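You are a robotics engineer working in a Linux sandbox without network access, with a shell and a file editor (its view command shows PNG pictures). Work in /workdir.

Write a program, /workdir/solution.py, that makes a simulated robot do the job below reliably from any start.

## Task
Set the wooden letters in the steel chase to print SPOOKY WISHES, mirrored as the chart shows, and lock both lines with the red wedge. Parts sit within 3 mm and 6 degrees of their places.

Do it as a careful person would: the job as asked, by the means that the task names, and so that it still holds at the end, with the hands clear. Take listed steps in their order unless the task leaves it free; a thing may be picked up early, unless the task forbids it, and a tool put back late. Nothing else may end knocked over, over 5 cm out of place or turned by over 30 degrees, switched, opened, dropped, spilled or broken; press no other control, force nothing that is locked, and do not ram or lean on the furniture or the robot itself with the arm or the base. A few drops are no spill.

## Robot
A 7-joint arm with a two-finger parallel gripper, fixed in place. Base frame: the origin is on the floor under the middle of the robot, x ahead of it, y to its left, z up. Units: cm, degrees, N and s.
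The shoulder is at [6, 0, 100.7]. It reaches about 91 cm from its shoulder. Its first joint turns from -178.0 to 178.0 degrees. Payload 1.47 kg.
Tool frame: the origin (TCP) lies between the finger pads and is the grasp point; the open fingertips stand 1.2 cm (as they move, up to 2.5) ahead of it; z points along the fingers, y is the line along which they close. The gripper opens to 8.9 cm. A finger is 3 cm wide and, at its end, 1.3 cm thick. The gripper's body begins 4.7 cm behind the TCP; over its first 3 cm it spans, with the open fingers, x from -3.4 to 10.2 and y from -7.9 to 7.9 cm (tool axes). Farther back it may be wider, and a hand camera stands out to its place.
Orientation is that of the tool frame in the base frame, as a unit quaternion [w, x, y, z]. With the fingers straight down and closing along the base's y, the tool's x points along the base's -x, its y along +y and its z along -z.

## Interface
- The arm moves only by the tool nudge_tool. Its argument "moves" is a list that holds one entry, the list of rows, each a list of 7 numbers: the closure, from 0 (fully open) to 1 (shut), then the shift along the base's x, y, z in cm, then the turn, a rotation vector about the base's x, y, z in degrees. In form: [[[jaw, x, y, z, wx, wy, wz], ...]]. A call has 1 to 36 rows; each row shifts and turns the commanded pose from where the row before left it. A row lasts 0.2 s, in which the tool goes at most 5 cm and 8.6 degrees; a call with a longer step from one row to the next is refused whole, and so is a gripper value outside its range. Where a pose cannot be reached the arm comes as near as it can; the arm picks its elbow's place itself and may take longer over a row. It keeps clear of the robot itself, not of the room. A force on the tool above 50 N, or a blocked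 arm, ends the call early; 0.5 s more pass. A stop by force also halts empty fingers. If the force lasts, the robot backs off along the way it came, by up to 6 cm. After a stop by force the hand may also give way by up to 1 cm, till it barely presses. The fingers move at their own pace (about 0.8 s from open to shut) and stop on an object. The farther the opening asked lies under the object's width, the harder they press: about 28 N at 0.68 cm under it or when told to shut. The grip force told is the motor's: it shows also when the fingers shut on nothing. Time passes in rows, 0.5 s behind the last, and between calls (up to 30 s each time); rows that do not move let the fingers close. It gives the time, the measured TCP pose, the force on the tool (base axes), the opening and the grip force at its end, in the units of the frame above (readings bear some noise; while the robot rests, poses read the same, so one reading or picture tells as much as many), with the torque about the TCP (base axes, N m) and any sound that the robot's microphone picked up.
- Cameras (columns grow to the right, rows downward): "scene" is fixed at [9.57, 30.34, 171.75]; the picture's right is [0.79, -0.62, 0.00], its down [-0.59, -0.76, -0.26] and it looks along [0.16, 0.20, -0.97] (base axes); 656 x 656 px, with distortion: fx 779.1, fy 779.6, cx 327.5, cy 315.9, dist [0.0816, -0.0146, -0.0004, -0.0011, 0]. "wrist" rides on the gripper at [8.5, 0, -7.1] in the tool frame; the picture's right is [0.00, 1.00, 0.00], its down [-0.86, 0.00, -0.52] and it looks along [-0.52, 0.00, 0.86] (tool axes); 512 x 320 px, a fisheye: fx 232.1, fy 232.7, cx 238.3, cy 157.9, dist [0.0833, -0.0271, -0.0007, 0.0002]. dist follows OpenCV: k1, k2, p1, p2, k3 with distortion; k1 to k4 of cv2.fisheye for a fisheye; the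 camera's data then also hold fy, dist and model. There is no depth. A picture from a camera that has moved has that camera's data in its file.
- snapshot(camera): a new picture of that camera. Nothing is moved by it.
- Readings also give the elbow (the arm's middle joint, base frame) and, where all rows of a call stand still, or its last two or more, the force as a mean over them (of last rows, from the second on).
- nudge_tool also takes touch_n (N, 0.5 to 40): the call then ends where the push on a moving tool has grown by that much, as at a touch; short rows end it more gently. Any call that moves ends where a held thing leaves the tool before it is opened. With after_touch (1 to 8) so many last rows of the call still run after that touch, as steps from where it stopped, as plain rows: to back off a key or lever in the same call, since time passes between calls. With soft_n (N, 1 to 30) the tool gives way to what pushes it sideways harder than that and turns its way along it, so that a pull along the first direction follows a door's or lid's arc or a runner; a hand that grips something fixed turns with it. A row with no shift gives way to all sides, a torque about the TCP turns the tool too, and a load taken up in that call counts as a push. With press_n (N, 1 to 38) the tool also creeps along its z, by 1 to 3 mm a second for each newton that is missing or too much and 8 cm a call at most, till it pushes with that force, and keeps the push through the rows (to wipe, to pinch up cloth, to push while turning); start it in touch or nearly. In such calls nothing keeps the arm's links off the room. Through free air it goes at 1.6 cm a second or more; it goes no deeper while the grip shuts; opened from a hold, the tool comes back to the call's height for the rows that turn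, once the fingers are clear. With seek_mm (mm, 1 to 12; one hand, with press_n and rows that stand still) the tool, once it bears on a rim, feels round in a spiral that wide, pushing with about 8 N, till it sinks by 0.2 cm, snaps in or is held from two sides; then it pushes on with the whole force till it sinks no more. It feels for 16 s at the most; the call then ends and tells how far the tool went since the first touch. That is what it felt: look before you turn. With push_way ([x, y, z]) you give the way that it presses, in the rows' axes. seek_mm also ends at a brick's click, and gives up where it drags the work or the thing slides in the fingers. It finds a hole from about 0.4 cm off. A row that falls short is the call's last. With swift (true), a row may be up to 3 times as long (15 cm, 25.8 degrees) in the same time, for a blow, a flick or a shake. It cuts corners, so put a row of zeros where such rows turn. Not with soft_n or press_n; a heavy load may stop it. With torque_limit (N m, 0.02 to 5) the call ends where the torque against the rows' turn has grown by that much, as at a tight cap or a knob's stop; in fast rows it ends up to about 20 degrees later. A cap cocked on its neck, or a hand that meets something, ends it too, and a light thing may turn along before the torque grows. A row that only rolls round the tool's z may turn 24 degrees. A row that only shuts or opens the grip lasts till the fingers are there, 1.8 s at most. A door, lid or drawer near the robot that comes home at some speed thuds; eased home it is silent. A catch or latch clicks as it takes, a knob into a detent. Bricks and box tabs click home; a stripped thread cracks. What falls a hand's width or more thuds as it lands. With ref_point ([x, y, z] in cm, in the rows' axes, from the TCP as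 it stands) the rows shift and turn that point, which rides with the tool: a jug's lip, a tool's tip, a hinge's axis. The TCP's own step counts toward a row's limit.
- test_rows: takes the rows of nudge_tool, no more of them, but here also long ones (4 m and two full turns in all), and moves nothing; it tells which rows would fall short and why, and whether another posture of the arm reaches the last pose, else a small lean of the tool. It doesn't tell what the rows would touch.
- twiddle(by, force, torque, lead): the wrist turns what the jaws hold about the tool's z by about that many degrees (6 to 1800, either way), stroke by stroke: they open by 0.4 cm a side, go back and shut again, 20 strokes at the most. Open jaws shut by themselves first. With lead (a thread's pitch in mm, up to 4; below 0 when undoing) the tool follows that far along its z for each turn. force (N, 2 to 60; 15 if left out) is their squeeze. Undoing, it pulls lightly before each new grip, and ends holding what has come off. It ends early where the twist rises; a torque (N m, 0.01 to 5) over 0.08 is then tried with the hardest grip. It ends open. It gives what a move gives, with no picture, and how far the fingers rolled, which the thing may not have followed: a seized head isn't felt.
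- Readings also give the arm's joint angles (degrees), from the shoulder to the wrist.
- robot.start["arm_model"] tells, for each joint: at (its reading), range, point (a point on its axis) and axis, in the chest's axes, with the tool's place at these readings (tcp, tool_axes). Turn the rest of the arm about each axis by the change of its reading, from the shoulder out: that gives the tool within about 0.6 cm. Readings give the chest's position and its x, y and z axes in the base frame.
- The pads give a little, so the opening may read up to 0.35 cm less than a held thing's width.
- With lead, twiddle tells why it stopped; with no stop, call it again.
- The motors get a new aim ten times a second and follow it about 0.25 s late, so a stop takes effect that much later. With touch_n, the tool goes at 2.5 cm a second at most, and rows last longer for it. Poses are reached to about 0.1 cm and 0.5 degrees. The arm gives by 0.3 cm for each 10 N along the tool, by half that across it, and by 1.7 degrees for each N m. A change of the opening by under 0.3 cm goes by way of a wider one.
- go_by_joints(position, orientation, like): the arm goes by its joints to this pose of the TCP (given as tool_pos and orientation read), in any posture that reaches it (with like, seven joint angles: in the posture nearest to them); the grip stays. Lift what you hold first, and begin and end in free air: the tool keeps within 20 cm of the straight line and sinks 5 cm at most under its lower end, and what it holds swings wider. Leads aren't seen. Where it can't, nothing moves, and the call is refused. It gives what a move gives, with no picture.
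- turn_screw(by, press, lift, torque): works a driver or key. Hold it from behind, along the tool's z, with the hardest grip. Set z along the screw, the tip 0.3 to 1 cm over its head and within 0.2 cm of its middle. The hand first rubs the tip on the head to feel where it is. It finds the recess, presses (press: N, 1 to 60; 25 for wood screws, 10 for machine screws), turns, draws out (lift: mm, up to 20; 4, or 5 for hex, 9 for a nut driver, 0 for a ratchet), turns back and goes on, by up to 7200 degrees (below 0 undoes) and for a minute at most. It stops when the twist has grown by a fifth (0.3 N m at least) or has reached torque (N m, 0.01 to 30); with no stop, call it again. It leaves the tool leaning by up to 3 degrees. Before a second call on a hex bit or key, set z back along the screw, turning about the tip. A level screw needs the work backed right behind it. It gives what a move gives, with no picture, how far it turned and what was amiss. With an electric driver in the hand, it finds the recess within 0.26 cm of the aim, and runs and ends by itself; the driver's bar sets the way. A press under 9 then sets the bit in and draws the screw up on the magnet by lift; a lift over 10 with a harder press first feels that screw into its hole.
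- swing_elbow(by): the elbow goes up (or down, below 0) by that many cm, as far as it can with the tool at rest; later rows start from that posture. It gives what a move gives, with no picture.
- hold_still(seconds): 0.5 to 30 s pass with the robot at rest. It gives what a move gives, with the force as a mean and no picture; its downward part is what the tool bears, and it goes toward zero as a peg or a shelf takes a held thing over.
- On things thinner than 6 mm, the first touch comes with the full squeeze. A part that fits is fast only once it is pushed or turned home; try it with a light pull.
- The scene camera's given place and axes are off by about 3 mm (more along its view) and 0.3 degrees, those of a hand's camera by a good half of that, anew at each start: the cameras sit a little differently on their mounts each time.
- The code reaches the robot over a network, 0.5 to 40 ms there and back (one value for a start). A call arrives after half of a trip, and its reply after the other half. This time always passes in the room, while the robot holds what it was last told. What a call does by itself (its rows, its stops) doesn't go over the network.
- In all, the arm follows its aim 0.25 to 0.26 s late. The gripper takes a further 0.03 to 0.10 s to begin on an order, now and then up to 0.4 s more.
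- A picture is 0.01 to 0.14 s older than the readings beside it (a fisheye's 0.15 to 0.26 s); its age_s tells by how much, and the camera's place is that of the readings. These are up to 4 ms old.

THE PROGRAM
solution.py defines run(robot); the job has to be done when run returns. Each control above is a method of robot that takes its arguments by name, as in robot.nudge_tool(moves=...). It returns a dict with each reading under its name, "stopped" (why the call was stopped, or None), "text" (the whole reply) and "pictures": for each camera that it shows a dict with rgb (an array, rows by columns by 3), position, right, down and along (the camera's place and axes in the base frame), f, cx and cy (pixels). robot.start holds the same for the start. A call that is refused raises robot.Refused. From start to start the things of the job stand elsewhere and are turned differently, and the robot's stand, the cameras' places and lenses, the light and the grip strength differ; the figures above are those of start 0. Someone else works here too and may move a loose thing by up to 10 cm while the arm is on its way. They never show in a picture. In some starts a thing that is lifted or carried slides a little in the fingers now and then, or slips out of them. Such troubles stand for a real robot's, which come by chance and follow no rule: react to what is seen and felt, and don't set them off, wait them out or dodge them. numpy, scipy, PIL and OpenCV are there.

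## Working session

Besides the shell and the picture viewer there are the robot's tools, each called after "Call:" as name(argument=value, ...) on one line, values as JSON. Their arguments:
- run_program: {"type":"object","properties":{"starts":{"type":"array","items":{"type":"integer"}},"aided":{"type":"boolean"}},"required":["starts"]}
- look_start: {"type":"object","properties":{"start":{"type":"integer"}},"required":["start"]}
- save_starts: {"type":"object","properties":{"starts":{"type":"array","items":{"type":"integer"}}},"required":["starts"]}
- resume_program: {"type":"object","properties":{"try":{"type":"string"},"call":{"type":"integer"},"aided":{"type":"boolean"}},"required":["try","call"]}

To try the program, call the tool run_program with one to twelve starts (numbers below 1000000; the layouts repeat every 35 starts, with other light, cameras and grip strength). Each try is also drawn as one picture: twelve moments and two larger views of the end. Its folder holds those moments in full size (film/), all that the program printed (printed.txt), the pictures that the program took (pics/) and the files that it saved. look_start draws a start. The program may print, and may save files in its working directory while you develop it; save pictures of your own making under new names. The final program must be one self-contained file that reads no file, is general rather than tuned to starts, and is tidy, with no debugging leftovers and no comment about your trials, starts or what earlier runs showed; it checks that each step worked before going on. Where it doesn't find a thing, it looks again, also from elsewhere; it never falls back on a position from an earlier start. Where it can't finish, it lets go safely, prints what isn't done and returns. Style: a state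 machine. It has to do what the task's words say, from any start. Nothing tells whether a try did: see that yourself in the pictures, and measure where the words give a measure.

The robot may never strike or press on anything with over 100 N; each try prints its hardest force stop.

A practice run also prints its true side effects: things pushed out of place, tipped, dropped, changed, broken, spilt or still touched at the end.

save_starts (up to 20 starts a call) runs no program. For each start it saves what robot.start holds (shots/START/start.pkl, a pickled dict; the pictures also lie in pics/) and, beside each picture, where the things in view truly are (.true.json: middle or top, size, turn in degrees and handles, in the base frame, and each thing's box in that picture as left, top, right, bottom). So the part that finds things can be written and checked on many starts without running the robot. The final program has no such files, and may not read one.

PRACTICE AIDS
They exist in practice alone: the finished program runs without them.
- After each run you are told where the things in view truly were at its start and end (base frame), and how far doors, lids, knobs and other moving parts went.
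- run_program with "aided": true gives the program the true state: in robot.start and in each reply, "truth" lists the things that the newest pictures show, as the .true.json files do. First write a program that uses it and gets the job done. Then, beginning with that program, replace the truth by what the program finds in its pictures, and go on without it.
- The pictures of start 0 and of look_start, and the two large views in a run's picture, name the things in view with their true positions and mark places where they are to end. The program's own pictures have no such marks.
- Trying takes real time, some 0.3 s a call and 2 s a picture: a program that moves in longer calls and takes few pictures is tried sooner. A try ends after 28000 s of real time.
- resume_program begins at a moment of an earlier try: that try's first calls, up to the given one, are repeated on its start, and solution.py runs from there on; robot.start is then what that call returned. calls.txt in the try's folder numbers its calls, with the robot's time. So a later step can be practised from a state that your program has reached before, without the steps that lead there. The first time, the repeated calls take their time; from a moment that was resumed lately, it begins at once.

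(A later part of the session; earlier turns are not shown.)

View /workdir/runs/038_start370/film.png

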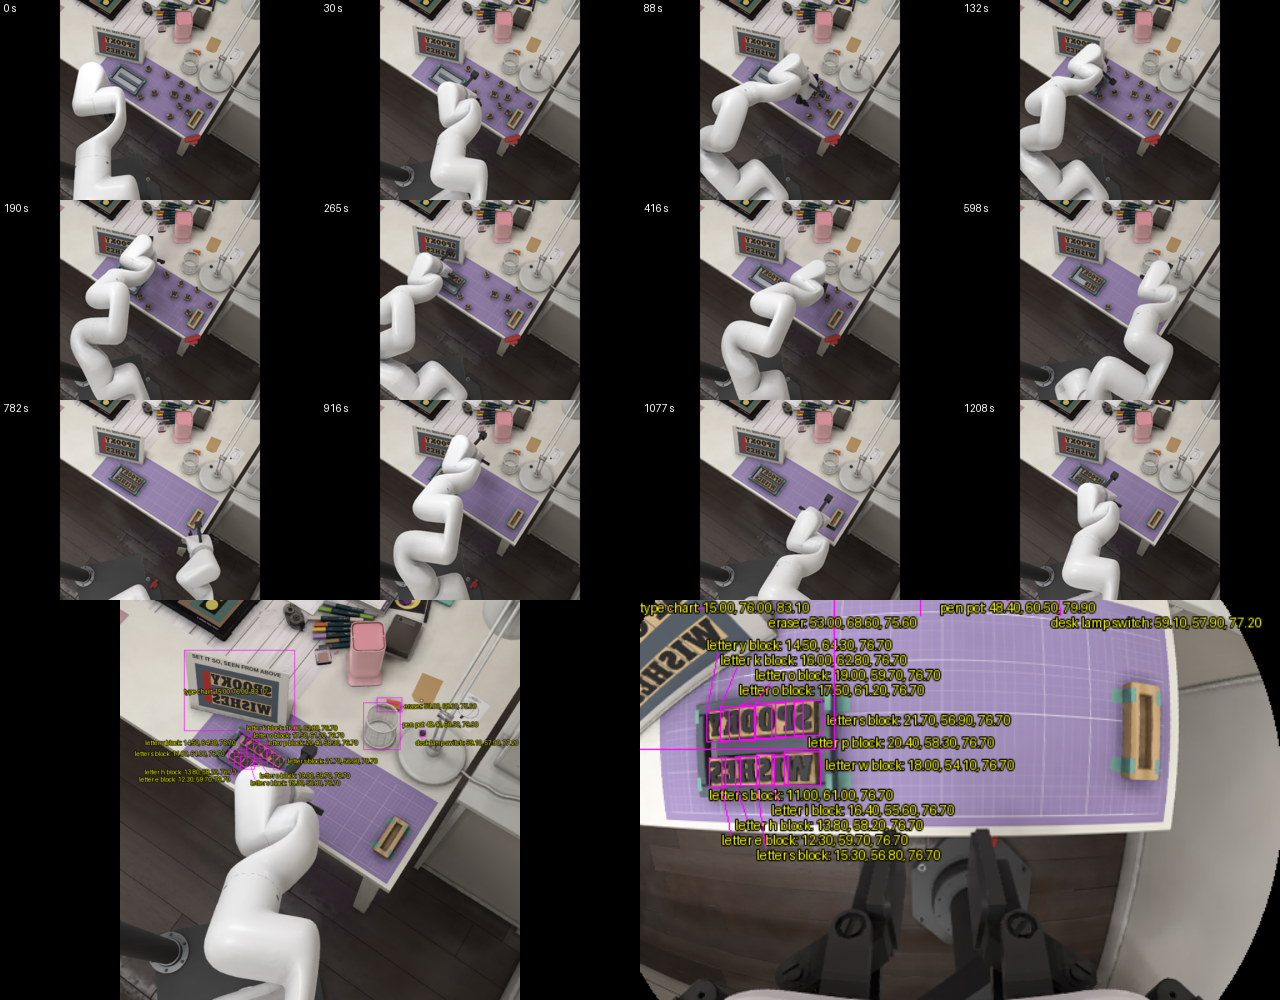

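```bash
cd /workdir && cat src/g_job.py
```

```text
# ---------------------------------------------------------------- the job

# Places in the chase's frame to look at: the usual ones, then those for a part that is still missing.
STATIONS = ((17, 10), (33, 12), (34, -1), (18, -1))
FAR_STATIONS = ((0, 0), (-15, 0), (10, 17), (26, 18), (41, 16), (42, 2), (26, 4), (-24, 8))
MOST_STEPS, MOST_TROUBLES = 700, 30


class Job:
    """The state machine: each state does one step, checks it and returns the next state."""

    def __init__(self, robot):
        self.robot, self.arm, self.bench = robot, Arm(robot), Bench()
        self.planner = Planner(self.arm, self.bench)
        self.views, self.leads, self.plan, self.line = [], [], None, 0
        self.holding, self.done = False, False
        self.tries = self.surveys = self.searches = self.pushes = self.unwinds = 0

    def run(self):
        state, troubles = self.locate, 0
        for _ in range(MOST_STEPS):
            try:
                state = state()
            except Exception as trouble:  # a failed check, a refused call or a picture that can't be made out
                print(f"{state.__name__}: {trouble}")
                troubles += 1
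                state = self.recover if troubles < MOST_TROUBLES else None
            if state is None:
                break
        self.retire()

    # ------------------------------------------------------------ shared steps

    def travel(self, goal):
        load = (self.plan.part, self.plan.grasp) if self.holding else ()
        self.arm.move(*self.planner.route(goal, *load))

    def look(self):
        view = self.arm.look()
        self.bench.absorb(view, keep=self.plan and self.plan.part)
        self.views = self.views[-11:] + [view]
        return view

    def look_at(self, point, distance, unlike=(), pitches=STEEP + SLANTING):
        """A new view of a point, or None if the hand can't get one."""
        viewpoint = self.planner.viewpoint(point, distance, unlike, pitches)
        if viewpoint is None:
            return None
        self.planner.failed.append(viewpoint)  # till the hand has got there
        self.travel(viewpoint)
        self.planner.failed.pop()
        return self.look()

    def look_down_on(self, part, unlike=()):
        """A steep view of a part from as near as the hand can get one, or None."""
        views = (self.look_at(part.middle, distance, unlike, STEEP) for distance in (15.5, 18, 22))
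        return next(filter(None, views), None)

    def rise(self):
        self.arm.move(raised(self.arm.aim, APPROACH), step=0.8)

    def forget(self, part, lead):
        """Gives up what is known of a loose part; the next search begins at the lead."""
        self.bench.loose = [other for other in self.bench.loose if other is not part]
        self.bench.disturbed, self.views, self.searches = True, [], 0
        self.leads.append(lead)

    def holds_square(self):
        """Whether the fingers stand as far apart as the planned grasp is wide."""
        return abs(self.arm.opening - self.plan.grasp.width) < 0.4

    def assert_held(self):
        if not self.arm.holds() or self.plan.final and not self.holds_square():
            raise Trouble(f"{self.plan.part.name} has slipped")

    def identify(self, colour, spot):
        """Looks at an unknown thing from several sides and notes it if it is one of the missing parts."""
        views = []
        for _ in range(4):
            view = self.look_at(spot, 21, [spot + Z * 21] + [view.eye for view in views])
            views += [view] if view else []
            spots = [other for other in self.bench.strays(views, colour) if np.linalg.norm(other - spot) < 4]
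            names = {name for name in self.bench.missing() if colour_of(name) == colour}
            if not spots or not names:
                return
            spot = np.mean(spots, 0)
        likeness, T, name = max(((*find_loose(views, name, spot, self.bench.scene()), name) for name in names),
                                key=lambda result: result[0])
        part = Part(name, T)
        if likeness > (0.25 if self.searches else 0.35) and (self.bench.disturbed or part.on_mat or name == WEDGE):
            self.bench.loose.append(part)

    # ------------------------------------------------------------ finding things

    def locate(self):
        """Finds the chase and the chart from high above."""
        picture = self.robot.snapshot(camera="scene")["pictures"]["scene"]
        mat = find_mat([View(picture, camera_of(picture))])
        bearings = [bearing_of((self.arm.tool if mat is None else mat)[:3, 3] - ARM_ROOT), 75, 40, 5, -30, -65]
        for count, bearing in enumerate(bearings):
            (self.arm.move if count else self.arm.elbow_up)(outlook(bearing, 28))
            views = [self.arm.look()]
            mat = find_mat(views)
            chase = None if mat is None else find_chase(views, mat)
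            for x, y in () if chase is None else ((-1, -5), (-9, -8), (7, -8)):
                self.arm.move(chase @ down([x, y, 25], 270, 25))
                views.append(self.arm.look())
                chart = find_chart(views[-1:], chase)
                if chart is not None and (closer := find_chase(views[-1:], chase)) is not None:
                    self.bench.sight_chase(closer)
                    self.bench.chart = chart
                    return self.survey
        print("the chase and its chart were not found")
        return None

    def survey(self):
        """Reads the letters on the mat and finds the wedge's holder; a second time, from more places."""
        bench = self.bench
        self.surveys += 1
        for x, y in STATIONS if self.surveys == 1 else FAR_STATIONS + STATIONS:
            self.look_at(carry(bench.chase, [x, y, 1]), 27)
        bench.holder = find_holder(self.views, bench.chase, placed(bench.chart, CHART))
        bench.loose = [part for part in bench.loose if not bench.sunk(part.name, part.pose)]
        return self.choose

    def search(self):
        """Looks for missing parts: where one was lost, at unknown things, then all over the bench."""
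        for point in self.leads:
            self.look_at(point, 24)
        self.leads, examined = [], []
        for station in (None, *FAR_STATIONS, *STATIONS):
            if station and self.bench.missing():
                self.look_at(carry(self.bench.chase, [*station, 1]), 25)
            for colour in ("red", "wood"):
                for spot in self.bench.strays(self.views, colour):
                    sought = any(colour_of(name) == colour for name in self.bench.missing())
                    if sought and all(np.linalg.norm(spot - other) > 2.5 for other in examined):
                        examined.append(spot)
                        self.identify(colour, spot)
        self.searches = self.searches + 1 if self.bench.missing() else 0
        return self.choose

    # ------------------------------------------------------------ fetching a part

    def choose(self):
        """Picks the next part and the way to move it."""
        wanted = self.bench.wanted()
        if not wanted:
            self.done = True
            return None
        if self.bench.holder is None and self.surveys < 2:
            return self.survey
        if self.arm.bent_back and self.unwinds < 2:
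            return self.unwind
        if self.bench.missing() and self.searches < 2:
            return self.search
        on_chase = self.bench.on_chase()
        if not on_chase and max(map(self.bench.slack, (0, 1))) > 0.22 and self.pushes < 3:
            return self.close_gap
        parts = on_chase or [part for part in self.bench.loose if part.name in wanted]
        parts.sort(key=lambda part: (part.name != WEDGE, wanted.get(part.name) or 0,
                                     np.linalg.norm(part.middle - self.arm.aim[:3, 3])))
        neighbours = [other for part in parts for other in self.bench.loose
                      if other is not part and np.linalg.norm(other.middle - part.middle) < 6]
        for part in parts + neighbours:
            self.plan = self.planner.plan_for(part)
            if self.plan:
                self.tries = 0
                return self.study if part.name == "S" and part.upright and not part.studied else self.approach
        if self.bench.missing() and self.searches < 4:
            return self.search
        if on_chase and self.bench.set_parts():
            return self.make_room
        print(f"no way was found to fetch {' or '.join(wanted)}")
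        return None

    def make_room(self):
        """Lets the set part come out again that stands nearest to one which is stuck on the chase."""
        stuck = self.bench.on_chase()[0]
        nearest = min(self.bench.set_parts(), key=lambda part: np.linalg.norm(part.middle - stuck.middle))
        self.bench.unset(nearest)
        self.bench.loose.append(nearest)
        return self.choose

    def unwind(self):
        """Takes the arm back to its usual posture, high over the bench."""
        arm = self.arm
        self.unwinds += 1
        middle = carry(self.bench.chase, [22, 2, 1])
        high = outlook(bearing_of(middle - ARM_ROOT), 0)
        if arm.aim[2, 3] < high[2, 3] - 5:
            self.look_at(middle, 27)
            tops = (down(high[:3, 3], yaw_of(arm.aim)), pose(high[:3, 3], arm.aim[:3, :3]),
                    raised(arm.aim, high[2, 3] - arm.aim[2, 3]))
            top = next(filter(self.planner.reachable, tops), None)
            if top is None:
                return self.choose
            self.travel(top)
        arm.elbow_up(high)
        self.planner.verdicts.clear()
        return self.choose

    def study(self):
        """Tells the head of an S from its foot, by their slight difference in steep, close views."""
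        part, eyes, lead = self.plan.part, [], 0.0
        poses = [part.pose, part.pose @ spin(Z * 180)]
        while abs(lead) < 0.009 and len(eyes) < 3 and (view := self.look_down_on(part, eyes)):
            poses, scores = zip(*[match_letter(view, "S", T, -0.05) for T in poses])
            if max(scores) < 0.8:
                raise Trouble("S is not where it was seen")
            lead += scores[0] - scores[1]
            eyes.append(view.eye)
        part.name, part.pose, part.studied = "S", poses[int(lead < 0)], True
        self.plan = part in self.bench.loose and self.planner.plan_for(part)
        return self.approach if self.plan else self.choose

    def confirm(self, view, part):
        """Whether a close view shows the part where it is thought to be; corrects its pose and name."""
        others = self.bench.scene(part)
        if part.name != WEDGE and part.upright:
            score, name, T = read_block(view, part.pose)
            legible = score > 0.8 and stands(view, name, T, others)
            if legible:
                part.revise(name, T)
            return legible
        part.pose = fit([view], part.pose, SHAPES[part.name], (0.3, 0.3, 0, 0, 0, 3), others, part.name)[0]
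        return fills(view, part.name, part.pose, others) > 0.6

    def approach(self):
        """Goes over the part and makes sure, from close by, what it is and where; if it is hidden there, from above."""
        part, name = self.plan.part, self.plan.part.name
        self.arm.grip(self.plan.opening)
        self.travel(raised(self.plan.pick, APPROACH))
        hidden = not self.confirm(self.look(), part)
        seen = not hidden or (view := self.look_down_on(part)) and self.confirm(view, part)
        if not seen or part not in self.bench.loose:
            raise Trouble(f"{name} is not where it was seen")
        known = part.name == name and (part.studied or name != "S" or not part.upright)
        self.plan = known and self.planner.plan_for(part)
        if not self.plan:
            return self.choose
        self.tries += 1
        return self.grasp if hidden or self.plan.starts_at(self.arm.aim) or self.tries > 3 else self.approach

    def grasp(self):
        plan = self.plan
        if abs(self.arm.opening - plan.opening) > 0.25:
            self.arm.grip(plan.opening)
        self.travel(raised(plan.pick, APPROACH))
        if self.arm.feel(plan.pick, 5, 0.35) > 0.3:
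            raise Trouble(f"the fingers met something on the way down to {plan.part.name}")
        self.arm.grip(plan.grasp.width - 0.8)
        if not self.holds_square():
            self.arm.grip(plan.opening)
            raise Trouble(f"the fingers did not close on {plan.part.name}")
        self.holding, self.tries = True, 0
        self.arm.move(raised(self.arm.aim, APPROACH), step=1.0, rest=0)
        return self.bring

    def bring(self):
        self.travel(raised(self.plan.place, HOVER))
        self.assert_held()
        return self.insert if self.plan.final else self.set_down

    def put_aside(self):
        """Takes a part that doesn't go in to the mat, for a new grasp."""
        plan = self.planner.onto_mat(self.plan.part, held=self.plan.grasp)
        if plan is None:
            raise Trouble(f"no place was found to put {self.plan.part.name} down")
        self.plan = plan
        return self.bring

    # ------------------------------------------------------------ setting it

    def refit_chase(self, view):
        """Finds the chase in a view, so that the view's own small error drops out."""
        others = [item for item in self.bench.scene() if item[1] not in CHASE]
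        T, share = fit([view], self.bench.chase, CHASE, (0.25, 0.25, 0, 0, 0, 0.3), others)
        if share > 0.5:
            self.bench.sight_chase(T)

    def walled_in(self):
        """Whether a letter that stopped early is in its line all the same, having slid down in the fingers."""
        arm, rest = self.arm, self.arm.aim
        arm.move(raised(rest, 0.4), step=0.4, rest=0)
        inside = arm.feel(pose(-0.9 * self.bench.chase[:3, 1]) @ arm.aim, 3, 0.1) > 0.4
        arm.move(raised(rest, 0.4), step=0.4, rest=0)
        return inside and arm.feel(rest, 8) < 0.3

    def insert(self):
        """Aims anew at the part's place and lowers it by feel; if it bears on the rim, a little to either side."""
        plan, part, arm = self.plan, self.plan.part, self.arm
        view = arm.look(empty=False)
        part.pose, self.line = view.tool @ inv(plan.grasp.tool), plan.line or 0
        self.refit_chase(view)
        plan.goal = self.planner.entry(part.name, plan.line, plan.grasp)[0]
        for side in (0, -0.3, 0.3):
            seat = pose(side * self.bench.chase[:3, 1]) @ plan.place
            arm.move(raised(seat, HOVER), step=0.6, rest=0)
            short = arm.feel(raised(seat, 0.1), 8)
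            if short < 0.8 and part.name == WEDGE:
                short = arm.feel(raised(arm.aim, seat[2, 3] - arm.aim[2, 3] - 0.9), 20, 0.1) - 0.7
            self.assert_held()
            if short < 0.55 or part.name != WEDGE and self.walled_in():
                return self.release if part.name == WEDGE else self.slide
            arm.move(raised(arm.aim, seat[2, 3] + HOVER - arm.aim[2, 3]), step=0.6)
        self.tries += 1
        return self.put_aside

    def slide(self):
        """Slides a letter up to the one before it; with a finger between the two, away from it."""
        plan, arm, bench = self.plan, self.arm, self.bench
        arm.ease()
        front = bench.local((arm.tool @ inv(plan.grasp.tool))[:3, 3])[0] + WIDTHS[plan.part.name] / 2
        way = bench.line_end(plan.line) + bench.slack(plan.line) - front + 0.5
        if plan.grasp.crosswise and bench.lines[plan.line]:
            way = -0.4
        arm.feel(pose(bench.chase[:3, 0] * way) @ arm.aim, 4, 0.12)
        return self.release

    def let_go(self):
        """Opens the fingers a little, with no push to the side left, and gives where the part was left."""
        arm = self.arm
        arm.ease()
        left = arm.tool @ inv(self.plan.grasp.tool)
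        arm.grip(max(self.plan.grasp.width, arm.opening) + RELEASE)
        self.holding, self.unwinds, self.pushes, self.views = False, 0, 0, []
        self.plan.part.trust, self.plan.part.handled = 0.0, True
        return left

    def set_down(self):
        """Lowers a part onto the mat; unless it then stands upright as planned, it is looked at anew."""
        plan, part = self.plan, self.plan.part
        self.planner.used.append(plan.goal)
        self.arm.move(raised(plan.place, HOVER), step=0.6, rest=0)
        as_planned = self.arm.feel(raised(plan.place, -0.1), 4) < 0.8 and self.holds_square()
        shift = (self.let_go() - plan.goal)[:3, 3] * [1, 1, 0]
        part.pose = laid_flat(part.name, pose(shift) @ plan.goal, Obstacles([]))
        if not (as_planned and part.upright):
            self.forget(part, part.middle)
        self.rise()
        return self.check if self.tries else self.choose

    def release(self):
        plan, along = self.plan, self.bench.chase[:3, 0]
        shift = (self.let_go() - plan.goal)[:3, 3] @ along
        plan.part.pose = pose(along * shift) @ plan.goal
        self.bench.set(plan.part, plan.line)
        self.rise()
        return self.check

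    def seated(self, view, part):
        """Whether this view shows a set part standing square in its place; notes where a letter is in its line."""
        bench = self.bench
        if part.name == WEDGE:
            T, share = fit([view], part.pose, SHAPES[WEDGE], (0.2, 0.2, 0.2, 0, 0, 2), bench.scene(part))
            distance, angle = apart(T, bench.chase @ WEDGE_PLACE)
            return share > 0.5 and distance < 0.4 and angle < 5
        line = int(part in bench.lines[1])
        before = bench.lines[line][:bench.lines[line].index(part)]
        home = HALF_LENGTH - sum(WIDTHS[other.name] for other in before) - WIDTHS[part.name] / 2
        T, score = max((match_letter(view, part.name, T, -0.05) for T in (part.pose, bench.in_line(line, home))),
                       key=lambda found: found[1])
        along = bench.local(T[:3, 3])[0]
        place = bench.in_line(line, along)
        distance, angle = apart(T, place)
        seen = score > 0.82 and along < home + 0.35 and distance < 0.22 and angle < 8
        seen = seen and stands(view, part.name, place, bench.scene(part))
        if seen:
            part.pose = place
        return seen

    def check(self):
        """Makes sure that the part and its neighbour stand in their places; towards the end, all from two sides."""
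        bench = self.bench
        complete = set(bench.wanted()) <= {WEDGE}
        unseen, eyes = Counter(bench.set_parts() * 2 if complete else bench.lines[self.line][-2:]), []
        at_hand = not complete and np.linalg.norm(bench.local(self.arm.aim[:3, 3])[:2]) < HALF_LENGTH + 2
        for pitches in [None] * int(at_hand) + [STEEP] * (4 if complete else 2) + [SLANTING] * 2:
            if unseen:
                point = np.mean([part.middle for part in unseen], 0)
                view = self.look_at(point, 21, eyes, pitches) if pitches else self.arm.look()
                if view:
                    self.refit_chase(view)
                    unseen -= Counter(part for part in unseen if self.seated(view, part))
                    eyes += [view.eye] if pitches else []
        for part in unseen:
            bench.unset(part)
            self.leads.append(part.middle)
        if unseen:
            raise Trouble(f"not seen in place: {' '.join(part.name for part in unseen)}")
        return self.choose

    def close_gap(self):
        """Pushes a line together with the shut fingers."""
        line = max((0, 1), key=self.bench.slack)
        part, slack, along = self.bench.lines[line][-1], self.bench.slack(line), self.bench.chase[:3, 0]
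        self.pushes, self.line = self.pushes + 1, line
        self.arm.grip(0)
        behind = self.planner.push(part)
        if behind is None:
            return self.choose
        self.travel(raised(behind, HOVER))
        if self.arm.feel(behind, 4, 0.35) < 0.3:
            short = self.arm.feel(pose(along * (slack + 1.0)) @ behind, 5, 0.15)
            part.pose = pose(along * np.clip(slack + 0.6 - short, 0, slack)) @ part.pose
            self.arm.move(behind, step=0.5, rest=0)
        self.rise()
        self.arm.grip(5.0)
        return self.check

    # ------------------------------------------------------------ trouble and the end

    def recover(self):
        """After trouble: goes on with a part that is still held, or lifts the hand and looks for the part anew."""
        bench, arm, plan = self.bench, self.arm, self.plan
        if bench.chase is None:
            return self.locate
        bench.disturbed = True
        self.planner.verdicts.clear()
        if self.holding and arm.holds():
            self.tries += 1
            arm.move(raised(arm.aim, 2), step=0.8)
            if self.tries > 3:
                return self.drop_off
            return self.bring if self.tries < 2 and plan.final and self.holds_square() else self.put_aside
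        if plan and plan.part in bench.loose:
            self.forget(plan.part, np.r_[arm.tool[:2, 3], BENCH_HEIGHT + 1] if self.holding else plan.part.middle)
            self.planner.failed += [] if self.holding else [plan.pick]
        self.holding, self.plan, self.views, self.searches = False, None, [], 0
        if arm.aim[2, 3] < BENCH_HEIGHT + 10:
            self.rise()
        return self.choose

    def drop_off(self):
        """Lowers what is held straight down till it rests on something, and lets it go."""
        self.arm.feel(raised(self.arm.aim, BENCH_HEIGHT - self.arm.aim[2, 3]), 4, 0.3)
        self.forget(self.plan.part, carry(self.let_go(), Z))
        self.rise()
        return self.choose

    def retire(self):
        """Puts down what is held, takes the hand clear and says what is left undone."""
        arm = self.arm
        try:
            if self.holding:
                self.drop_off()
            arm.move(raised(arm.aim, max(0.0, BENCH_HEIGHT + 18 - arm.aim[2, 3])), step=2.0)
        except (Trouble, self.robot.Refused) as trouble:
            print(f"retire: {trouble}")
        if self.done:
            print("SPOOKY WISHES is set and locked.")
        else:
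            lines = " / ".join("".join(part.name for part in parts) or "-" for parts in self.bench.lines)
            print(f"Not finished. Set so far: {lines}; the wedge is {'in' if self.bench.wedge else 'not in'}.")


def run(robot):
    Job(robot).run()
```

```bash
cd /workdir && cat src/f_plan.py
```

```text
# ---------------------------------------------------------------- planning

PITCHES = (0, 10, -10, 20, -20, 30, -30, 45, 60)
STEEP, SLANTING = (22, 8, 35), (-8, -25)  # the tool's pitches for looking down and from the side
DEPTHS = (0.95, 0.55, 1.4)  # of the fingertips under the top of what they grip
RELEASE = 0.6  # how far the fingers open to let go
HOVER = 3.7  # above a place in the chase: clear of the letters that stand in it
SAG = 0.5  # allowance for a carried part that slides down in the fingers
APPROACH = 3.0  # above a grasp


@dataclass
class Grasp:
    tool: np.ndarray  # in the part's frame
    width: float
    cost: float = 0.0

    @property
    def crosswise(self):
        """Whether the fingers close across the letter, so that one stands between it and the letter before."""
        return abs(self.tool[0, 1]) > 0.7


@dataclass
class Plan:
    """One part's way from where it lies to a goal: in the chase, or on the mat for a better grasp."""
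    part: Part
    grasp: Grasp
    pick: np.ndarray
    goal: np.ndarray
    line: object = None
    final: bool = False
    opening: float = 0.0

    @property
    def place(self):
        """The tool's pose with the part at its goal."""
        return self.goal @ self.grasp.tool

    def starts_at(self, tool):
        distance, angle = apart(tool, raised(self.pick, APPROACH))
        return distance < 2.5 and angle < 25


@functools.cache
def grasps_on(name, up, by_corners):
    """The ways to grip a block, or the wedge's handle, from the side that is up: by faces or by corners."""
    corners, up, grasps = SHAPES[name][-1].corners, np.array(up), []
    first, second = [axis * np.ptp(corners, axis=0) for axis in (X, Y, Z) if not axis @ up]
    ways = (first + second, first - second) if by_corners else (first, second)
    for across in [sign * unit(way) for way in ways if name != WEDGE or not way[2] for sign in (1, -1)]:
        frame = pose((corners.min(0) + corners.max(0)) / 2, np.column_stack([np.cross(across, up), across, up]))
        side, half, top = carry(inv(frame), corners).max(0)
        side = 0.5 if by_corners else side
        pad = np.array([(x, 0, finger_tip(2 * half) - back)
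                        for x in np.linspace(-PAD, PAD, 30) for back in np.arange(0, 3, 0.1)])
        depths = DEPTHS if up[2] > 0 else (*DEPTHS, 2 * top - 0.6, 2 * top - 0.25)
        for pitch, depth in itertools.product(PITCHES, depths):
            x, _, z = carry(down([0, 0, 0], 0, pitch), pad).T
            height = top - depth - z.min()
            x = x[abs(z + height) < top]
            flush = (side - 0.1 - x.max(), 0.1 - side - x.min())
            for offset in (*flush, *np.linspace(-1, 1, 5 if up[2] > 0 else 9) - x.mean()):
                held = (x + offset)[abs(x + offset) < side]
                if len(held) > 30:
                    cost = abs(pitch) * (0.02 if pitch > 0 else 0.03) + 100 / len(held) + 0.6 * abs(held.mean())
                    grasps.append(Grasp(frame @ down([offset, 0, height], 0, pitch), 2 * half, cost))
    return grasps


def grasps_of(part, by_corners=False):
    return grasps_on(part.name, tuple(nearest_axis(part.pose[2, :3])), by_corners)


def cheapest(options, extra, accept):
    """The accepted option of least cost; extra(option) adds to its given cost and is worked out on need."""
    queue = [(cost, index, False, option) for index, (cost, option) in enumerate(options) if np.isfinite(cost)]
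    heapq.heapify(queue)
    while queue:
        cost, index, complete, option = heapq.heappop(queue)
        if complete and accept(option):
            return option
        if not complete and np.isfinite(cost := cost + extra(option)):
            heapq.heappush(queue, (cost, index, True, option))
    return None


class Planner:
    """Chooses grasps, goals, viewpoints and routes that the arm reaches and that keep the hand clear."""

    def __init__(self, arm, bench):
        self.arm, self.bench = arm, bench
        self.verdicts, self.failed, self.used = {}, [], []

    def reachable(self, *stops):
        """Asks the robot, once for all poses that are much alike."""
        key = tuple(np.rint(np.array([self.arm.aim, *stops]) * [8, 8, 8, 1 / 3]).ravel())
        if key not in self.verdicts:
            self.verdicts[key] = self.arm.can_reach(list(stops))
        return self.verdicts[key]

    def mistrust(self, T):
        """What it costs that much the same tool pose has gone wrong before."""
        return 2.0 * sum(np.all(np.array(apart(T, other)) < (1.5, 12)) for other in self.failed)

    def intrusion(self, T, opening):
        """How far the hand reaches in among the desk's own things; a wrist that is bent back sticks out beyond it."""
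        knuckle = ARM_ROOT + wrist_of(T) + KNUCKLE * self.arm.bent_back * unit(wrist_of(T) * [1, 1, 0])
        return self.bench.intrusion(np.vstack([hand_at(T, opening)[1], knuckle]))

    def brushing(self, T, opening, margin):
        """How far the hand comes within this margin round the chart, which is light and easily pushed."""
        return margin - Obstacles(placed(self.bench.chart, CHART)).distance(hand_at(T, opening)[1], margin)

    def crowding(self, obstacles, T, opening, roomy=0.0):
        """What it costs that the hand stands so near other things; infinite where it would touch one."""
        fingers, body = hand_at(T, opening)
        near = obstacles.clearance(fingers)
        if near < 0.08:
            return np.inf
        far = obstacles.clearance(body)
        if far < 0.3:
            return np.inf
        risk = self.intrusion(T, opening) + self.brushing(T, opening, 1.3)
        return 4 * max(0.0, roomy - near) + 2 * max(0.0, 0.8 - far) + 3 * risk

    def entry(self, name, line, grasp):
        """Where a part so held goes down into the chase, how far the fingers jut out before it, and the room left."""
        if name == WEDGE:
            return self.bench.chase @ WEDGE_PLACE, 0.0, np.inf
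        half, end, jut = WIDTHS[name] / 2, self.bench.line_end(line), 0.0
        if self.bench.lines[line]:
            fingers = hand_at(grasp.tool, grasp.width)[0]
            jut = fingers[fingers[:, 2] < TYPE_HIGH, 0].max(initial=half) - half
        room = end - jut - 2 * half + HALF_LENGTH
        return self.bench.in_line(line, end - jut - min(0.35, room / 2) - half), jut, room

    def pick_cost(self, plan, obstacles):
        """What the grasp costs where the part lies, and how far the fingers had best open for it."""
        width = plan.grasp.width
        if obstacles.clearance(hand_at(plan.pick, width)[0]) < 0.08:
            return np.inf, width
        cost, opening = min((self.crowding(obstacles, plan.pick, width + spare, 0.4) + narrow, width + spare)
                            for spare, narrow in ((1.4, 0.0), (0.7, 0.35)))
        return cost + self.mistrust(plan.pick), opening

    def choose(self, part, options, held=False):
        """The best of these plans for a part; one that is held already only has to get to its goal."""
        scene, picks = self.bench.scene(part), {}
        at_pick, at_goal = Obstacles(scene + placed(part.pose, SHAPES[part.name][:-1])), Obstacles(scene)

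        def extra(plan):
            key = plan.pick.tobytes()
            if key not in picks:
                picks[key] = (0.0, plan.grasp.width) if held else self.pick_cost(plan, at_pick)
            cost, plan.opening = picks[key]
            opening = plan.grasp.width + RELEASE * (not (plan.final and plan.grasp.crosswise))
            return cost + self.crowding(at_goal, raised(plan.place, 0.1), opening) if np.isfinite(cost) else cost

        def accept(plan):
            there = [] if held else [raised(plan.pick, APPROACH), plan.pick, raised(plan.pick, APPROACH)]
            return self.reachable(*there, raised(plan.place, HOVER), plan.place)

        def effort(plan):
            ready = held or plan.starts_at(self.arm.aim)
            return plan.grasp.cost + (0 if held else strain(plan.pick)) + strain(plan.place) + 0.7 * (not ready)

        return cheapest([(cost + effort(plan), plan) for cost, plan in options], extra, accept)

    def into_chase(self, part, line, choosy):
        """A plan that sets an upright part in its place; if choosy, only with a firm grasp and room to spare."""
        options = []
        for grasp in grasps_of(part) if part.upright else []:
            for turn in (0, 180) if part.name in EITHER_WAY else (0,):
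                turned = Grasp(spin(Z * turn) @ grasp.tool, grasp.width, grasp.cost)
                goal, jut, room = self.entry(part.name, line, turned)
                delicate = room < 0.8 or grasp.crosswise and grasp.cost > 0.9
                if room > 0.15 and not (choosy and delicate):
                    cost = min(4 * jut, 1.5) + 0.5 * grasp.crosswise + 2 * delicate
                    options.append((cost, Plan(part, turned, part.pose @ grasp.tool, goal, line, True)))
        return self.choose(part, options)

    def free_spots(self, part, count=3):
        """Roomy places on the mat, within easy reach and not far from the part."""
        spots = carry(self.bench.chase, patch((11, 33), (-4, 9.5), 0, 1.5))
        others, needed = Obstacles(self.bench.scene(part)), 6.0 if part.name == WEDGE else 4.5
        room = np.array([others.distance(spot[None] + Z, needed) for spot in spots])
        stretch = np.linalg.norm((spots - ARM_ROOT)[:, :2], axis=1)
        way = np.linalg.norm(spots - part.middle, axis=1)
        cost = needed - room + 0.3 * np.maximum(abs(stretch - 53) - 7, 0) + 0.02 * way
        cost += sum(2 * (np.linalg.norm(spots - T[:3, 3], axis=1) < 4) for T in self.used)
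        cost[room < needed - 2.3] = np.inf
        chosen = []
        while len(chosen) < count and np.isfinite(cost.min()):
            chosen.append((cost.min(), spots[cost.argmin()]))
            cost[np.linalg.norm(spots - chosen[-1][1], axis=1) < 4] = np.inf
        return chosen

    def onto_mat(self, part, held=None, righting=False, by_corners=False):
        """A plan that puts a part down in the open; righting turns it a quarter towards standing upright.

        A block may be let go a little short of that quarter: it sinks onto its face by itself.
        """
        spots, options = self.free_spots(part), []
        up, shortfalls = nearest_axis(part.pose[2, :3]), (0,) if part.name == WEDGE else (0, 0.27)
        for grasp in [held] if held else grasps_of(part, by_corners):
            across, pick = nearest_axis(grasp.tool[:3, 1]), part.pose @ grasp.tool
            sides = [side for side in (np.cross(across, up), np.cross(up, across)) if side[2] > up[2]]
            for top in [unit(side + short * up) for side in sides for short in shortfalls] if righting else [up]:
                turn = pose(rotation=np.array([np.cross(across, top), across, top]))
                place = lying(part.name, turn, np.zeros(3)) @ grasp.tool
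                lowest = min(points[:, 2].min() for points in hand_at(place, grasp.width))
                if lowest < 0.05 or tilt_of(place) < 118:
                    continue
                for (cost, spot), heading in itertools.product(spots, range(90, 271, 45)):
                    goal = level(spot, bearing_of(spot - ARM_ROOT) + heading) @ place @ inv(grasp.tool)
                    swing = abs(wrap(yaw_of(goal @ grasp.tool) - yaw_of(pick)))
                    cost += swing / 400 + abs(heading - 180) / 200 + 2 * max(0.0, 0.3 - lowest)
                    options.append((cost, Plan(part, grasp, pick, goal)))
        return self.choose(part, options, held is not None)

    def ways_for(self, part):
        """Straight into a chase with nothing loose in it; else upright, or to a better place, on the mat."""
        wanted = self.bench.wanted()
        if part.name in wanted and not self.bench.on_chase():
            yield self.into_chase(part, wanted[part.name], choosy=not part.handled)
        if tilt_of(part.pose) > 45:
            yield self.onto_mat(part, righting=True)
        yield self.onto_mat(part)
        yield self.onto_mat(part, by_corners=True)

    def plan_for(self, part):
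        """The first way that keeps the hand off the chart and the desk's own things, else the least risky one."""
        risks = []
        for plan in filter(None, self.ways_for(part)):
            risk = self.intrusion(plan.pick, plan.opening) + 3 * self.brushing(plan.pick, plan.opening, 0.8)
            if risk < 0.3:
                return plan
            risks.append((risk, plan))
        return min(risks, key=lambda item: item[0])[1] if risks else None

    def push(self, part):
        """The tool's pose behind a letter in the chase, to push it along with shut fingers; or None."""
        obstacles, options = Obstacles(self.bench.scene(part)), []
        for grasp in grasps_of(part):
            fingers = hand_at(grasp.tool, 0)[0]
            lead = fingers[fingers[:, 2] < TYPE_HIGH, 0].max(initial=-np.inf)
            if np.isfinite(lead):
                T = part.pose @ pose([-WIDTHS[part.name] / 2 - lead - 0.4, 0, 0.1]) @ grasp.tool
                tipping = 2.5 * fingers[:, 2].min()
                options.append((grasp.cost + tipping + strain(T) + apart(T, self.arm.aim)[1] / 100, T))
        ahead = pose(self.bench.chase[:3, 0] * 2)
        return cheapest(options, lambda T: self.crowding(obstacles, T, 0) + self.crowding(obstacles, ahead @ T, 0),
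                        lambda T: self.reachable(raised(T, HOVER), T, ahead @ T))

    def viewpoint(self, point, distance, unlike, pitches):
        """A tool pose whose camera has a point in plain sight, from another side than the eyes in unlike; or None."""
        obstacles, options = Obstacles(self.bench.scene()), []
        for turn, pitch in itertools.product(range(0, 360, 30), pitches):
            T = down([0, 0, 0], yaw_of(self.bench.chase) + turn, pitch)
            sight = T[:3, :3] @ unit(Z - 0.4 * X)
            T[:3, 3] = point - distance * sight - T[:3, :3] @ MOUNT[:3, 3]
            cost = strain(T) + abs(swing_between(self.arm.aim, T)) / 150 + abs(pitch - 22) / 25
            cost += sum(8 * max(0.0, 1 - np.linalg.norm(unit(point - eye) - sight)) for eye in unlike)
            options.append((cost, T))

        def extra(T):
            fingers, body = hand_at(T, self.arm.opening)
            eye = carry(T, MOUNT[:3, 3])
            hidden = cast(placed(self.bench.chart, CHART), eye, point[None])[1][0] < distance
            tight = min(obstacles.clearance(fingers), obstacles.clearance(body)) < 1.5
            return np.inf if hidden or tight or self.intrusion(T, self.arm.opening) > 0.3 else self.mistrust(T)

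        return cheapest(options, extra, self.reachable)

    def route(self, goal, part=None, grasp=None):
        """The stops on a short, clear way from where the tool is to the goal, with the part that it holds."""
        start, obstacles = self.arm.aim, Obstacles(self.bench.scene(part))
        load = [] if grasp is None else [carry(inv(grasp.tool), points_of(part.name))]
        along, back = self.bench.chase[:3, :2].T

        def room(T):
            """The least clearance, and how far the hand strays to the back or its load to the front."""
            carried = [carry(T, points) - SAG * Z for points in load]
            overhang = sum(max(0.0, FRONT - self.bench.local(points.mean(0))[1]) for points in carried)
            near = min(obstacles.clearance(points) for points in hand_at(T, self.arm.opening) + carried)
            return near, self.intrusion(T, self.arm.opening) + overhang

        ends, known = [(T, *room(T)) for T in (start, goal)], {}

        def free(T, ease):
            """The hand keeps a cm off everything, or nearly as much as at an end of the way near that end."""
            near, astray = room(T)
            needed, allowed = 1.0, 0.0
            for end, near_there, astray_there in ends:
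                away = ease * np.dot(apart(T, end), (1, 0.15))
                needed, allowed = min(needed, near_there + away), max(allowed, astray_there + min(0, 1 - 2 * away))
            return near > needed - 0.08 and astray < allowed + 0.2

        def clear(A, B, ease):
            key = (A.tobytes(), B.tobytes(), ease)
            if key not in known:
                known[key] = all(free(T, ease) for T in leg(A, B, 1.2, 6)[::-1])
            return known[key]

        def exits(T):
            """Steps away from an end of the way: none, off the chart's side, to the bench's edge or towards it."""
            aside, ahead = pose(8 * along), pose(-back * max(0.0, self.bench.local(T[:3, 3])[1] + 3))
            return [T], [aside @ T], [ahead @ T], [aside @ T, ahead @ aside @ T], [pose(-3 * back) @ T]

        def effort(stops):
            """The length of a way. With a part in the fingers height counts too: if it slips, it falls farther."""
            length = sum(apart(A, B)[0] for A, B in zip([start] + stops, stops))
            return length + 5 * len(load) * max(T[2, 3] for T in stops)

        ways = []
        for lift, out, home in itertools.product((0, 1.2, 2.5, 5, 9, 14, 20), exits(start), exits(goal)):
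            high = [raised(T, max(start[2, 3], goal[2, 3]) + lift - T[2, 3]) for T in (start, *out, *home[::-1], goal)]
            leaving, arriving = high[:len(out) + 1], high[len(out) + 1:]
            turned = pose(leaving[-1][:3, 3], goal[:3, :3])
            ways += [[*high, goal], [*out, leaving[-1], arriving[0], *home[::-1], goal], [*high[1:-1], goal],
                     [*leaving, turned, *arriving, goal]]
        for ease, stops in itertools.product((0.15, 0.03), sorted(ways, key=effort)):
            if all(clear(A, B, ease) for A, B in zip([start] + stops, stops)) and self.reachable(*stops):
                return stops
        raise Trouble("there is no clear way for the hand")
```

```bash
cd /workdir && grep -n "APPROACH wedge" runs/038_start370/log.txt; n=$(grep -n "APPROACH wedge" runs/038_start370/log.txt | head -1 | cut -d: -f1); sed -n "$((n-3)),\$p" runs/038_start370/log.txt | grep -v " test " | head -70 | cut -c1-190
```

```text
517:APPROACH wedge
  slack -0.06
CHOOSE S
  plan wedge [42.37 -6.49  0.79] yaw 138.5 tilt 90 | G [2.14 0.   4.54] yaw -180.0 tilt 30.0 op 5.0 | goal [31.  -2.5  0. ] yaw 95.1 tilt 0 False cpu 1.6
APPROACH wedge
    #416 763s n1  [ 3.22  0.17 13.83] yaw -0.1 tilt 172 F [-0.  0. -0.] op 5.02 J [ 62 -34  59 -37]  
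    #418 768s n18  [45.93 -9.71  6.05] yaw -41.4 tilt 120 F [0. 1. 0.] op 5.02 J [ 71 -31  26 -80]  
    #419 view 65 
  plan wedge [42.48 -6.59  0.79] yaw 138.8 tilt 90 | G [2.14 0.   4.54] yaw -180.0 tilt 30.0 op 5.0 | goal [31.  -2.5  0. ] yaw 95.1 tilt 0 False cpu 4.0
GRASP wedge
    #422 773s n6  [45.97 -9.55  6.19] yaw -41.4 tilt 120 F [ 1. -0. -1.] op 5.02 J [ 71 -31  26 -80]  
    #423 776s n9 5 [45.85 -9.45  2.94] yaw -41.4 tilt 120 F [ 0. -0. -1.] op 5.02 J [ 65 -33  23 -82]  
    #424 777s n1  [45.83 -9.44  2.93] yaw -41.0 tilt 120 F [-0.  0. -0.] op 3.58 J [ 66 -32  24 -83]  
    #425 779s n5  [45.93 -9.64  5.69] yaw -41.1 tilt 120 F [-0.  1. -1.] op 3.58 J [ 70 -31  26 -80]  
BRING wedge
    #427 782s n26  [43.68 -7.37  9.51] yaw -50.4 tilt 140 F [-5.  0.  1.] op 2.76 J [ 84 -28  14 -52] stopped in row 8: the held thing left the tool; the commanded pose is  
PRINT bring: stopped in row 8: the held thing left the tool
RECOVER wedge
    #428 784s n7  [44.31 -7.61 12.44] yaw -51.0 tilt 140 F [ 0. -0. -0.] op 2.76 J [ 92 -27  19 -51]  
CHOOSE 
SEARCH 
    #431 787s n10  [ 46.35 -11.89  15.19] yaw -60.3 tilt 158 F [0. 0. 0.] op 2.76 J [117 -27  37 -33]  
    #432 view 66 
    #435 794s n17  [ 2.87 -4.57 16.18] yaw -60.1 tilt 158 F [-1.  0.  0.] op 2.76 J [143   6  25   3]  
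    #436 view 67 
    #439 803s n9  [-12.36  -4.4   16.27] yaw -60.1 tilt 158 F [-0. -0.  0.] op 2.76 J [152   9  34  14]  
    #440 view 68 
    #443 811s n10  [10.15 12.05 16.11] yaw -90.0 tilt 158 F [-0.  0.  0.] op 2.76 J [144  15  37  16]  
    #444 view 69 
    #447 817s n10  [26.01  9.55 14.56] yaw -89.8 tilt 145 F [ 0.  1. -1.] op 2.76 J [144  16   4   0]  
    #448 view 70 
    #451 826s n9  [41.27 10.55 16.29] yaw -90.2 tilt 158 F [-0. -0. -1.] op 2.76 J [150  21  29 -21]  
    #452 view 71 
    #455 832s n7  [42.2  -3.49 16.17] yaw -90.1 tilt 158 F [0. 1. 0.] op 2.76 J [148  -5  22  -6]  
    #456 view 72 
    #459 839s n10  [26.21 -1.43 16.32] yaw -90.0 tilt 158 F [ 0. -0.  0.] op 2.76 J [154 -15  24  24]  
    #460 view 73 
    #463 852s n6  [16.94  4.87 16.36] yaw -90.0 tilt 158 F [-0.  0. -0.] op 2.76 J [149  -3  28  24]  
    #464 view 74 
    #467 863s n10  [32.81  6.62 16.26] yaw -90.0 tilt 158 F [ 0. -0.  0.] op 2.76 J [148   9  25  -4]  
    #468 view 75 
    #471 872s n7  [33.89 -6.31 16.44] yaw -89.9 tilt 158 F [-0.  0.  0.] op 2.76 J [150 -22  25  18]  
    #472 view 76 
    #475 882s n9  [17.83 -6.33 16.38] yaw -89.9 tilt 158 F [-0. -0.  1.] op 2.76 J [152 -28  29  46]  
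    #476 view 77 
  loose missing ['wedge']
CHOOSE 
SEARCH 
    #479 896s n10  [ 0.09 -5.31 16.23] yaw -89.9 tilt 158 F [ 0. -1.  0.] op 2.76 J [150 -15  35  54]  
    #480 view 78 
    #483 903s n7  [-14.93  -5.38  16.21] yaw -89.9 tilt 158 F [ 1. -0. -0.] op 2.76 J [151  -2  47  55]  
    #484 view 79 
    #487 916s n13  [10.05 11.82 16.48] yaw -89.9 tilt 158 F [-0. -0. -1.] op 2.76 J [152   6  36  21]  
    #488 view 80 
    #489 923s n10  [26.11  9.3  14.7 ] yaw -90.2 tilt 145 F [-0. -1.  1.] op 2.76 J [148   6   3   8]  
    #490 view 81 
    #491 932s n9  [40.62 10.59 16.28] yaw -89.8 tilt 158 F [ 0.  1. -0.] op 2.76 J [150  20  29 -20]  
    #492 view 82 
    #493 937s n7  [41.9  -3.19 16.29] yaw -89.9 tilt 158 F [1. 0. 0.] op 2.76 J [147  -5  22  -7]  
    #494 view 83 
    #495 942s n8  [26.05 -1.37 16.07] yaw -90.0 tilt 158 F [ 1. -1. -0.] op 2.76 J [155 -15  24  24]  
    #496 view 84 
    #497 954s n8  [17.09  4.76 16.57] yaw -90.0 tilt 158 F [-0.  0. -0.] op 2.76 J [155  -7  28  26]  
    #498 view 85 
    #499 965s n10  [32.98  6.76 16.32] yaw -90.0 tilt 158 F [ 1.  0. -0.] op 2.76 J [149   8  25  -3]  
    #500 view 86 
    #501 974s n7  [34.04 -6.16 16.23] yaw -90.0 tilt 158 F [1. 0. 0.] op 2.76 J [151 -21  24  17]  
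    #502 view 87 
    #504 984s n8  [18.07 -6.17 16.2 ] yaw -90.0 tilt 158 F [ 1. -1. -0.] op 2.76 J [148 -29  29  47]  
    #505 view 88 
  loose missing ['wedge']
```

```bash
cd /workdir && cat src/f_bench.py; cat runs/038_start370/printed.txt | tail -8 | cut -c1-200
```

```text
# ---------------------------------------------------------------- what is known of the bench

@dataclass(eq=False)
class Part:
    name: str
    pose: np.ndarray
    trust: float = 0.0
    handled: bool = False
    studied: bool = False  # an S looks much the same after half a turn, so its way up is found with care

    def revise(self, name, T):
        """Takes a new reading, but keeps the way up of an S that has been studied and not moved since."""
        turn = wrap(yaw_of(T) - yaw_of(self.pose))
        self.studied &= name == self.name and abs(wrap(turn, 180)) < 20 and apart(T, self.pose)[0] < 1
        self.name, self.pose = name, T @ spin(Z * 180) if self.studied and abs(turn) > 90 else T

    @property
    def middle(self):
        return carry(self.pose, middle_of(self.name))

    @property
    def upright(self):
        return tilt_of(self.pose) < 5

    @property
    def on_mat(self):
        return self.upright and self.pose[2, 3] < BENCH_HEIGHT + 0.2


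class Bench:
    """Where the fixtures and the parts are, as far as the pictures have shown."""

    def __init__(self):
        self.chase = self.chart = self.holder = None
        self.sightings = []  # of the chase
        self.loose, self.lines, self.wedge = [], ([], []), None
        self.disturbed = False  # since something went wrong, a part may lie on another thing or lean on it

    def fixtures(self):
        return [(T, solid) for T, solids in ((self.chase, CHASE), (self.chart, CHART), (self.holder, HOLDER))
                if T is not None for solid in solids]

    def sight_chase(self, T):
        """Takes the chase, with what is set in it, to a new sighting, as far as that agrees with the others."""
        self.sightings.append(T)
        first = self.sightings[0]
        offsets = np.array([[*carry(inv(first), S[:3, 3])[:2], yaw_of(inv(first) @ S)] for S in self.sightings])
        usual = np.median(offsets, 0)
        x, y, yaw = np.where(abs(offsets[-1] - usual) < (0.22, 0.22, 0.6), offsets[-1], usual)
        chase = first @ level([x, y, 0], yaw)
        for part in self.set_parts():
            part.pose = chase @ inv(self.chase) @ part.pose
        self.chase = chase

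    def set_parts(self):
        return self.lines[0] + self.lines[1] + [self.wedge] * (self.wedge is not None)

    def scene(self, *without):
        return self.fixtures() + [(part.pose, solid) for part in self.loose + self.set_parts() if part not in without
                                  for solid in SHAPES[part.name]]

    def local(self, points):
        return carry(inv(self.chase), points)

    def intrusion(self, points):
        """How far these points reach in among the desk's own things; over the low ones there is a little more room."""
        _, back, height = self.local(points).T
        return max(0.0, np.max(back - BACK - np.interp(height, (10.5, 11.5, 16, 24), (0, 5, 5, 0))))

    def wanted(self):
        """The names of the parts that can go in next, each with its line."""
        letters = {word[len(done)]: line for line, ((_, word), done) in enumerate(zip(LINES, self.lines))
                   if len(done) < len(word)}
        return letters or ({} if self.wedge else {WEDGE: None})

    def missing(self):
        """The names of the parts that are still needed and not known."""
        needed = Counter("".join(word[len(done):] for (_, word), done in zip(LINES, self.lines)))
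        needed[WEDGE] = self.wedge is None
        return list((needed - Counter(part.name for part in self.loose)).elements())

    def on_chase(self):
        """The loose parts that lie in the chase or on it."""
        outside = (HALF_LENGTH + WALL, HALF_WIDTH + WALL)
        return [part for part in self.loose if np.all(abs(self.local(part.middle)[:2]) < outside)]

    def line_end(self, line):
        """How far along the chase a line is still free."""
        if not self.lines[line]:
            return HALF_LENGTH
        last = self.lines[line][-1]
        return self.local(last.pose[:3, 3])[0] - WIDTHS[last.name] / 2

    def slack(self, line):
        """The sum of the gaps in a line."""
        return HALF_LENGTH - sum(WIDTHS[part.name] for part in self.lines[line]) - self.line_end(line)

    def in_line(self, line, along):
        return self.chase @ pose([along, LINES[line][0], BED])

    def shows(self, view, part):
        """Whether a part would lie open and near enough in this view."""
        top = part.middle + Z * 0.8
        offset = view.eye - top
        open_ = view.sample(view.clear(placed(self.chart, CHART)), top + patch((-1, 1), (-1, 1), 0, 1.0))
        return open_.mean() > 0.85 and np.linalg.norm(offset) < 40 and unit(offset)[2] > 0.5

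    def sunk(self, name, T):
        """Whether a part in this pose would stand inside a fixture."""
        return Obstacles(self.fixtures()).distance(carry(T, 0.6 * points_of(name) + 0.3 * Z)) < 0

    def on_the_mat(self, view):
        """The letters that a view shows standing on the mat."""
        span, clear = min(32.0, 1.5 * (view.eye[2] - BENCH_HEIGHT)), view.clear(placed(self.chart, CHART))
        for score, letter, T in find_letters(view, clear, np.r_[view.eye[:2], BENCH_HEIGHT], span):
            if self.local(T[:3, 3])[1] < BACK + 8 and not self.sunk(letter, T):
                yield score, letter, T

    def in_the_chase(self, view):
        """The letters that a view shows standing in the free end of a line."""
        for score, letter, T in find_letters(view, view.clear(), carry(self.chase, Z * BED), HALF_LENGTH + 1):
            x, y, _ = self.local(T[:3, 3])
            if any(abs(y - at) < 0.4 and -HALF_LENGTH < x < self.line_end(line) for line, (at, _) in enumerate(LINES)):
                yield score, letter, T

    def absorb(self, view, keep=None):
        """Brings the loose parts up to date with a view; the one to keep stays even if it doesn't show."""
        self.loose = [part for part in self.loose if part is keep or not self.shows(view, part)
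                      or fills(view, part.name, part.pose, self.fixtures()) > 0.3]
        for score, letter, T in [*self.on_the_mat(view), *(self.in_the_chase(view) if self.disturbed else ())]:
            found = Part(letter, T, score - 0.004 * np.linalg.norm(view.eye - T[:3, 3]))
            rivals = [part for part in self.loose if part.upright and np.linalg.norm(part.middle - found.middle) < 1.5]
            if not self.credible(view, found, self.scene(*rivals)):
                continue
            if not rivals:
                self.loose.append(found)
            elif all(found.trust > min(part.trust, 0.82) for part in rivals):
                rivals[0].revise(found.name, found.pose)
                rivals[0].trust = found.trust
                self.loose = [part for part in self.loose if part not in rivals[1:]]

    def credible(self, view, found, others):
        """Tells a letter that stands where it seems to from one that leans, or lies on its side or on something."""
        if fills(view, found.name, found.pose, others) < 0.65:
            return False
        if not self.disturbed:
            return True
        gap = Obstacles(others).distance(carry(raised(found.pose, 0.3), points_of(found.name)))
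        return gap > (0.8 if found.on_mat else -0.25) and stands(view, found.name, found.pose, others)

    def set(self, part, line):
        self.loose.remove(part)
        if line is None:
            self.wedge = part
        else:
            self.lines[line].append(part)

    def unset(self, part):
        """Forgets a part that is not in its place; what was set after it has to come out again."""
        later = [self.wedge] * (self.wedge not in (None, part))
        for parts in self.lines:
            if part in parts:
                later += parts[parts.index(part) + 1:]
                del parts[parts.index(part):]
        self.loose, self.wedge = [other for other in self.loose + later if other is not part], None

    def covered(self, view):
        """The places of the set letters that should be legible in this view and are not."""
        return [part.middle for part in self.lines[0] + self.lines[1]
                if self.shows(view, part) and np.linalg.norm(part.middle - view.eye) < 28
                and match_letter(view, part.name, part.pose, -0.05)[1] < 0.6]

    def strays(self, views, colour):
        """The spots near the mat where these views show an unknown thing of this colour, or one on the set letters."""
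        spots = []
        for view in reversed(views):
            for spot in stray_spots(view, colour, self.scene()) + (self.covered(view) if colour == "wood" else []):
                x, y, _ = self.local(spot)
                if -30 < x < 48 and -10 < y < BACK + 4 and all(np.linalg.norm(spot - other) > 3 for other in spots):
                    spots.append(spot)
        return spots


grasp: stopped in row 5: the held thing left the tool
bring: stopped in row 8: the held thing left the tool
no way was found to fetch wedge
Not finished. Set so far: SPOOKY / WISHES; the wedge is not in.
time 1208 calls 550 views 110
```

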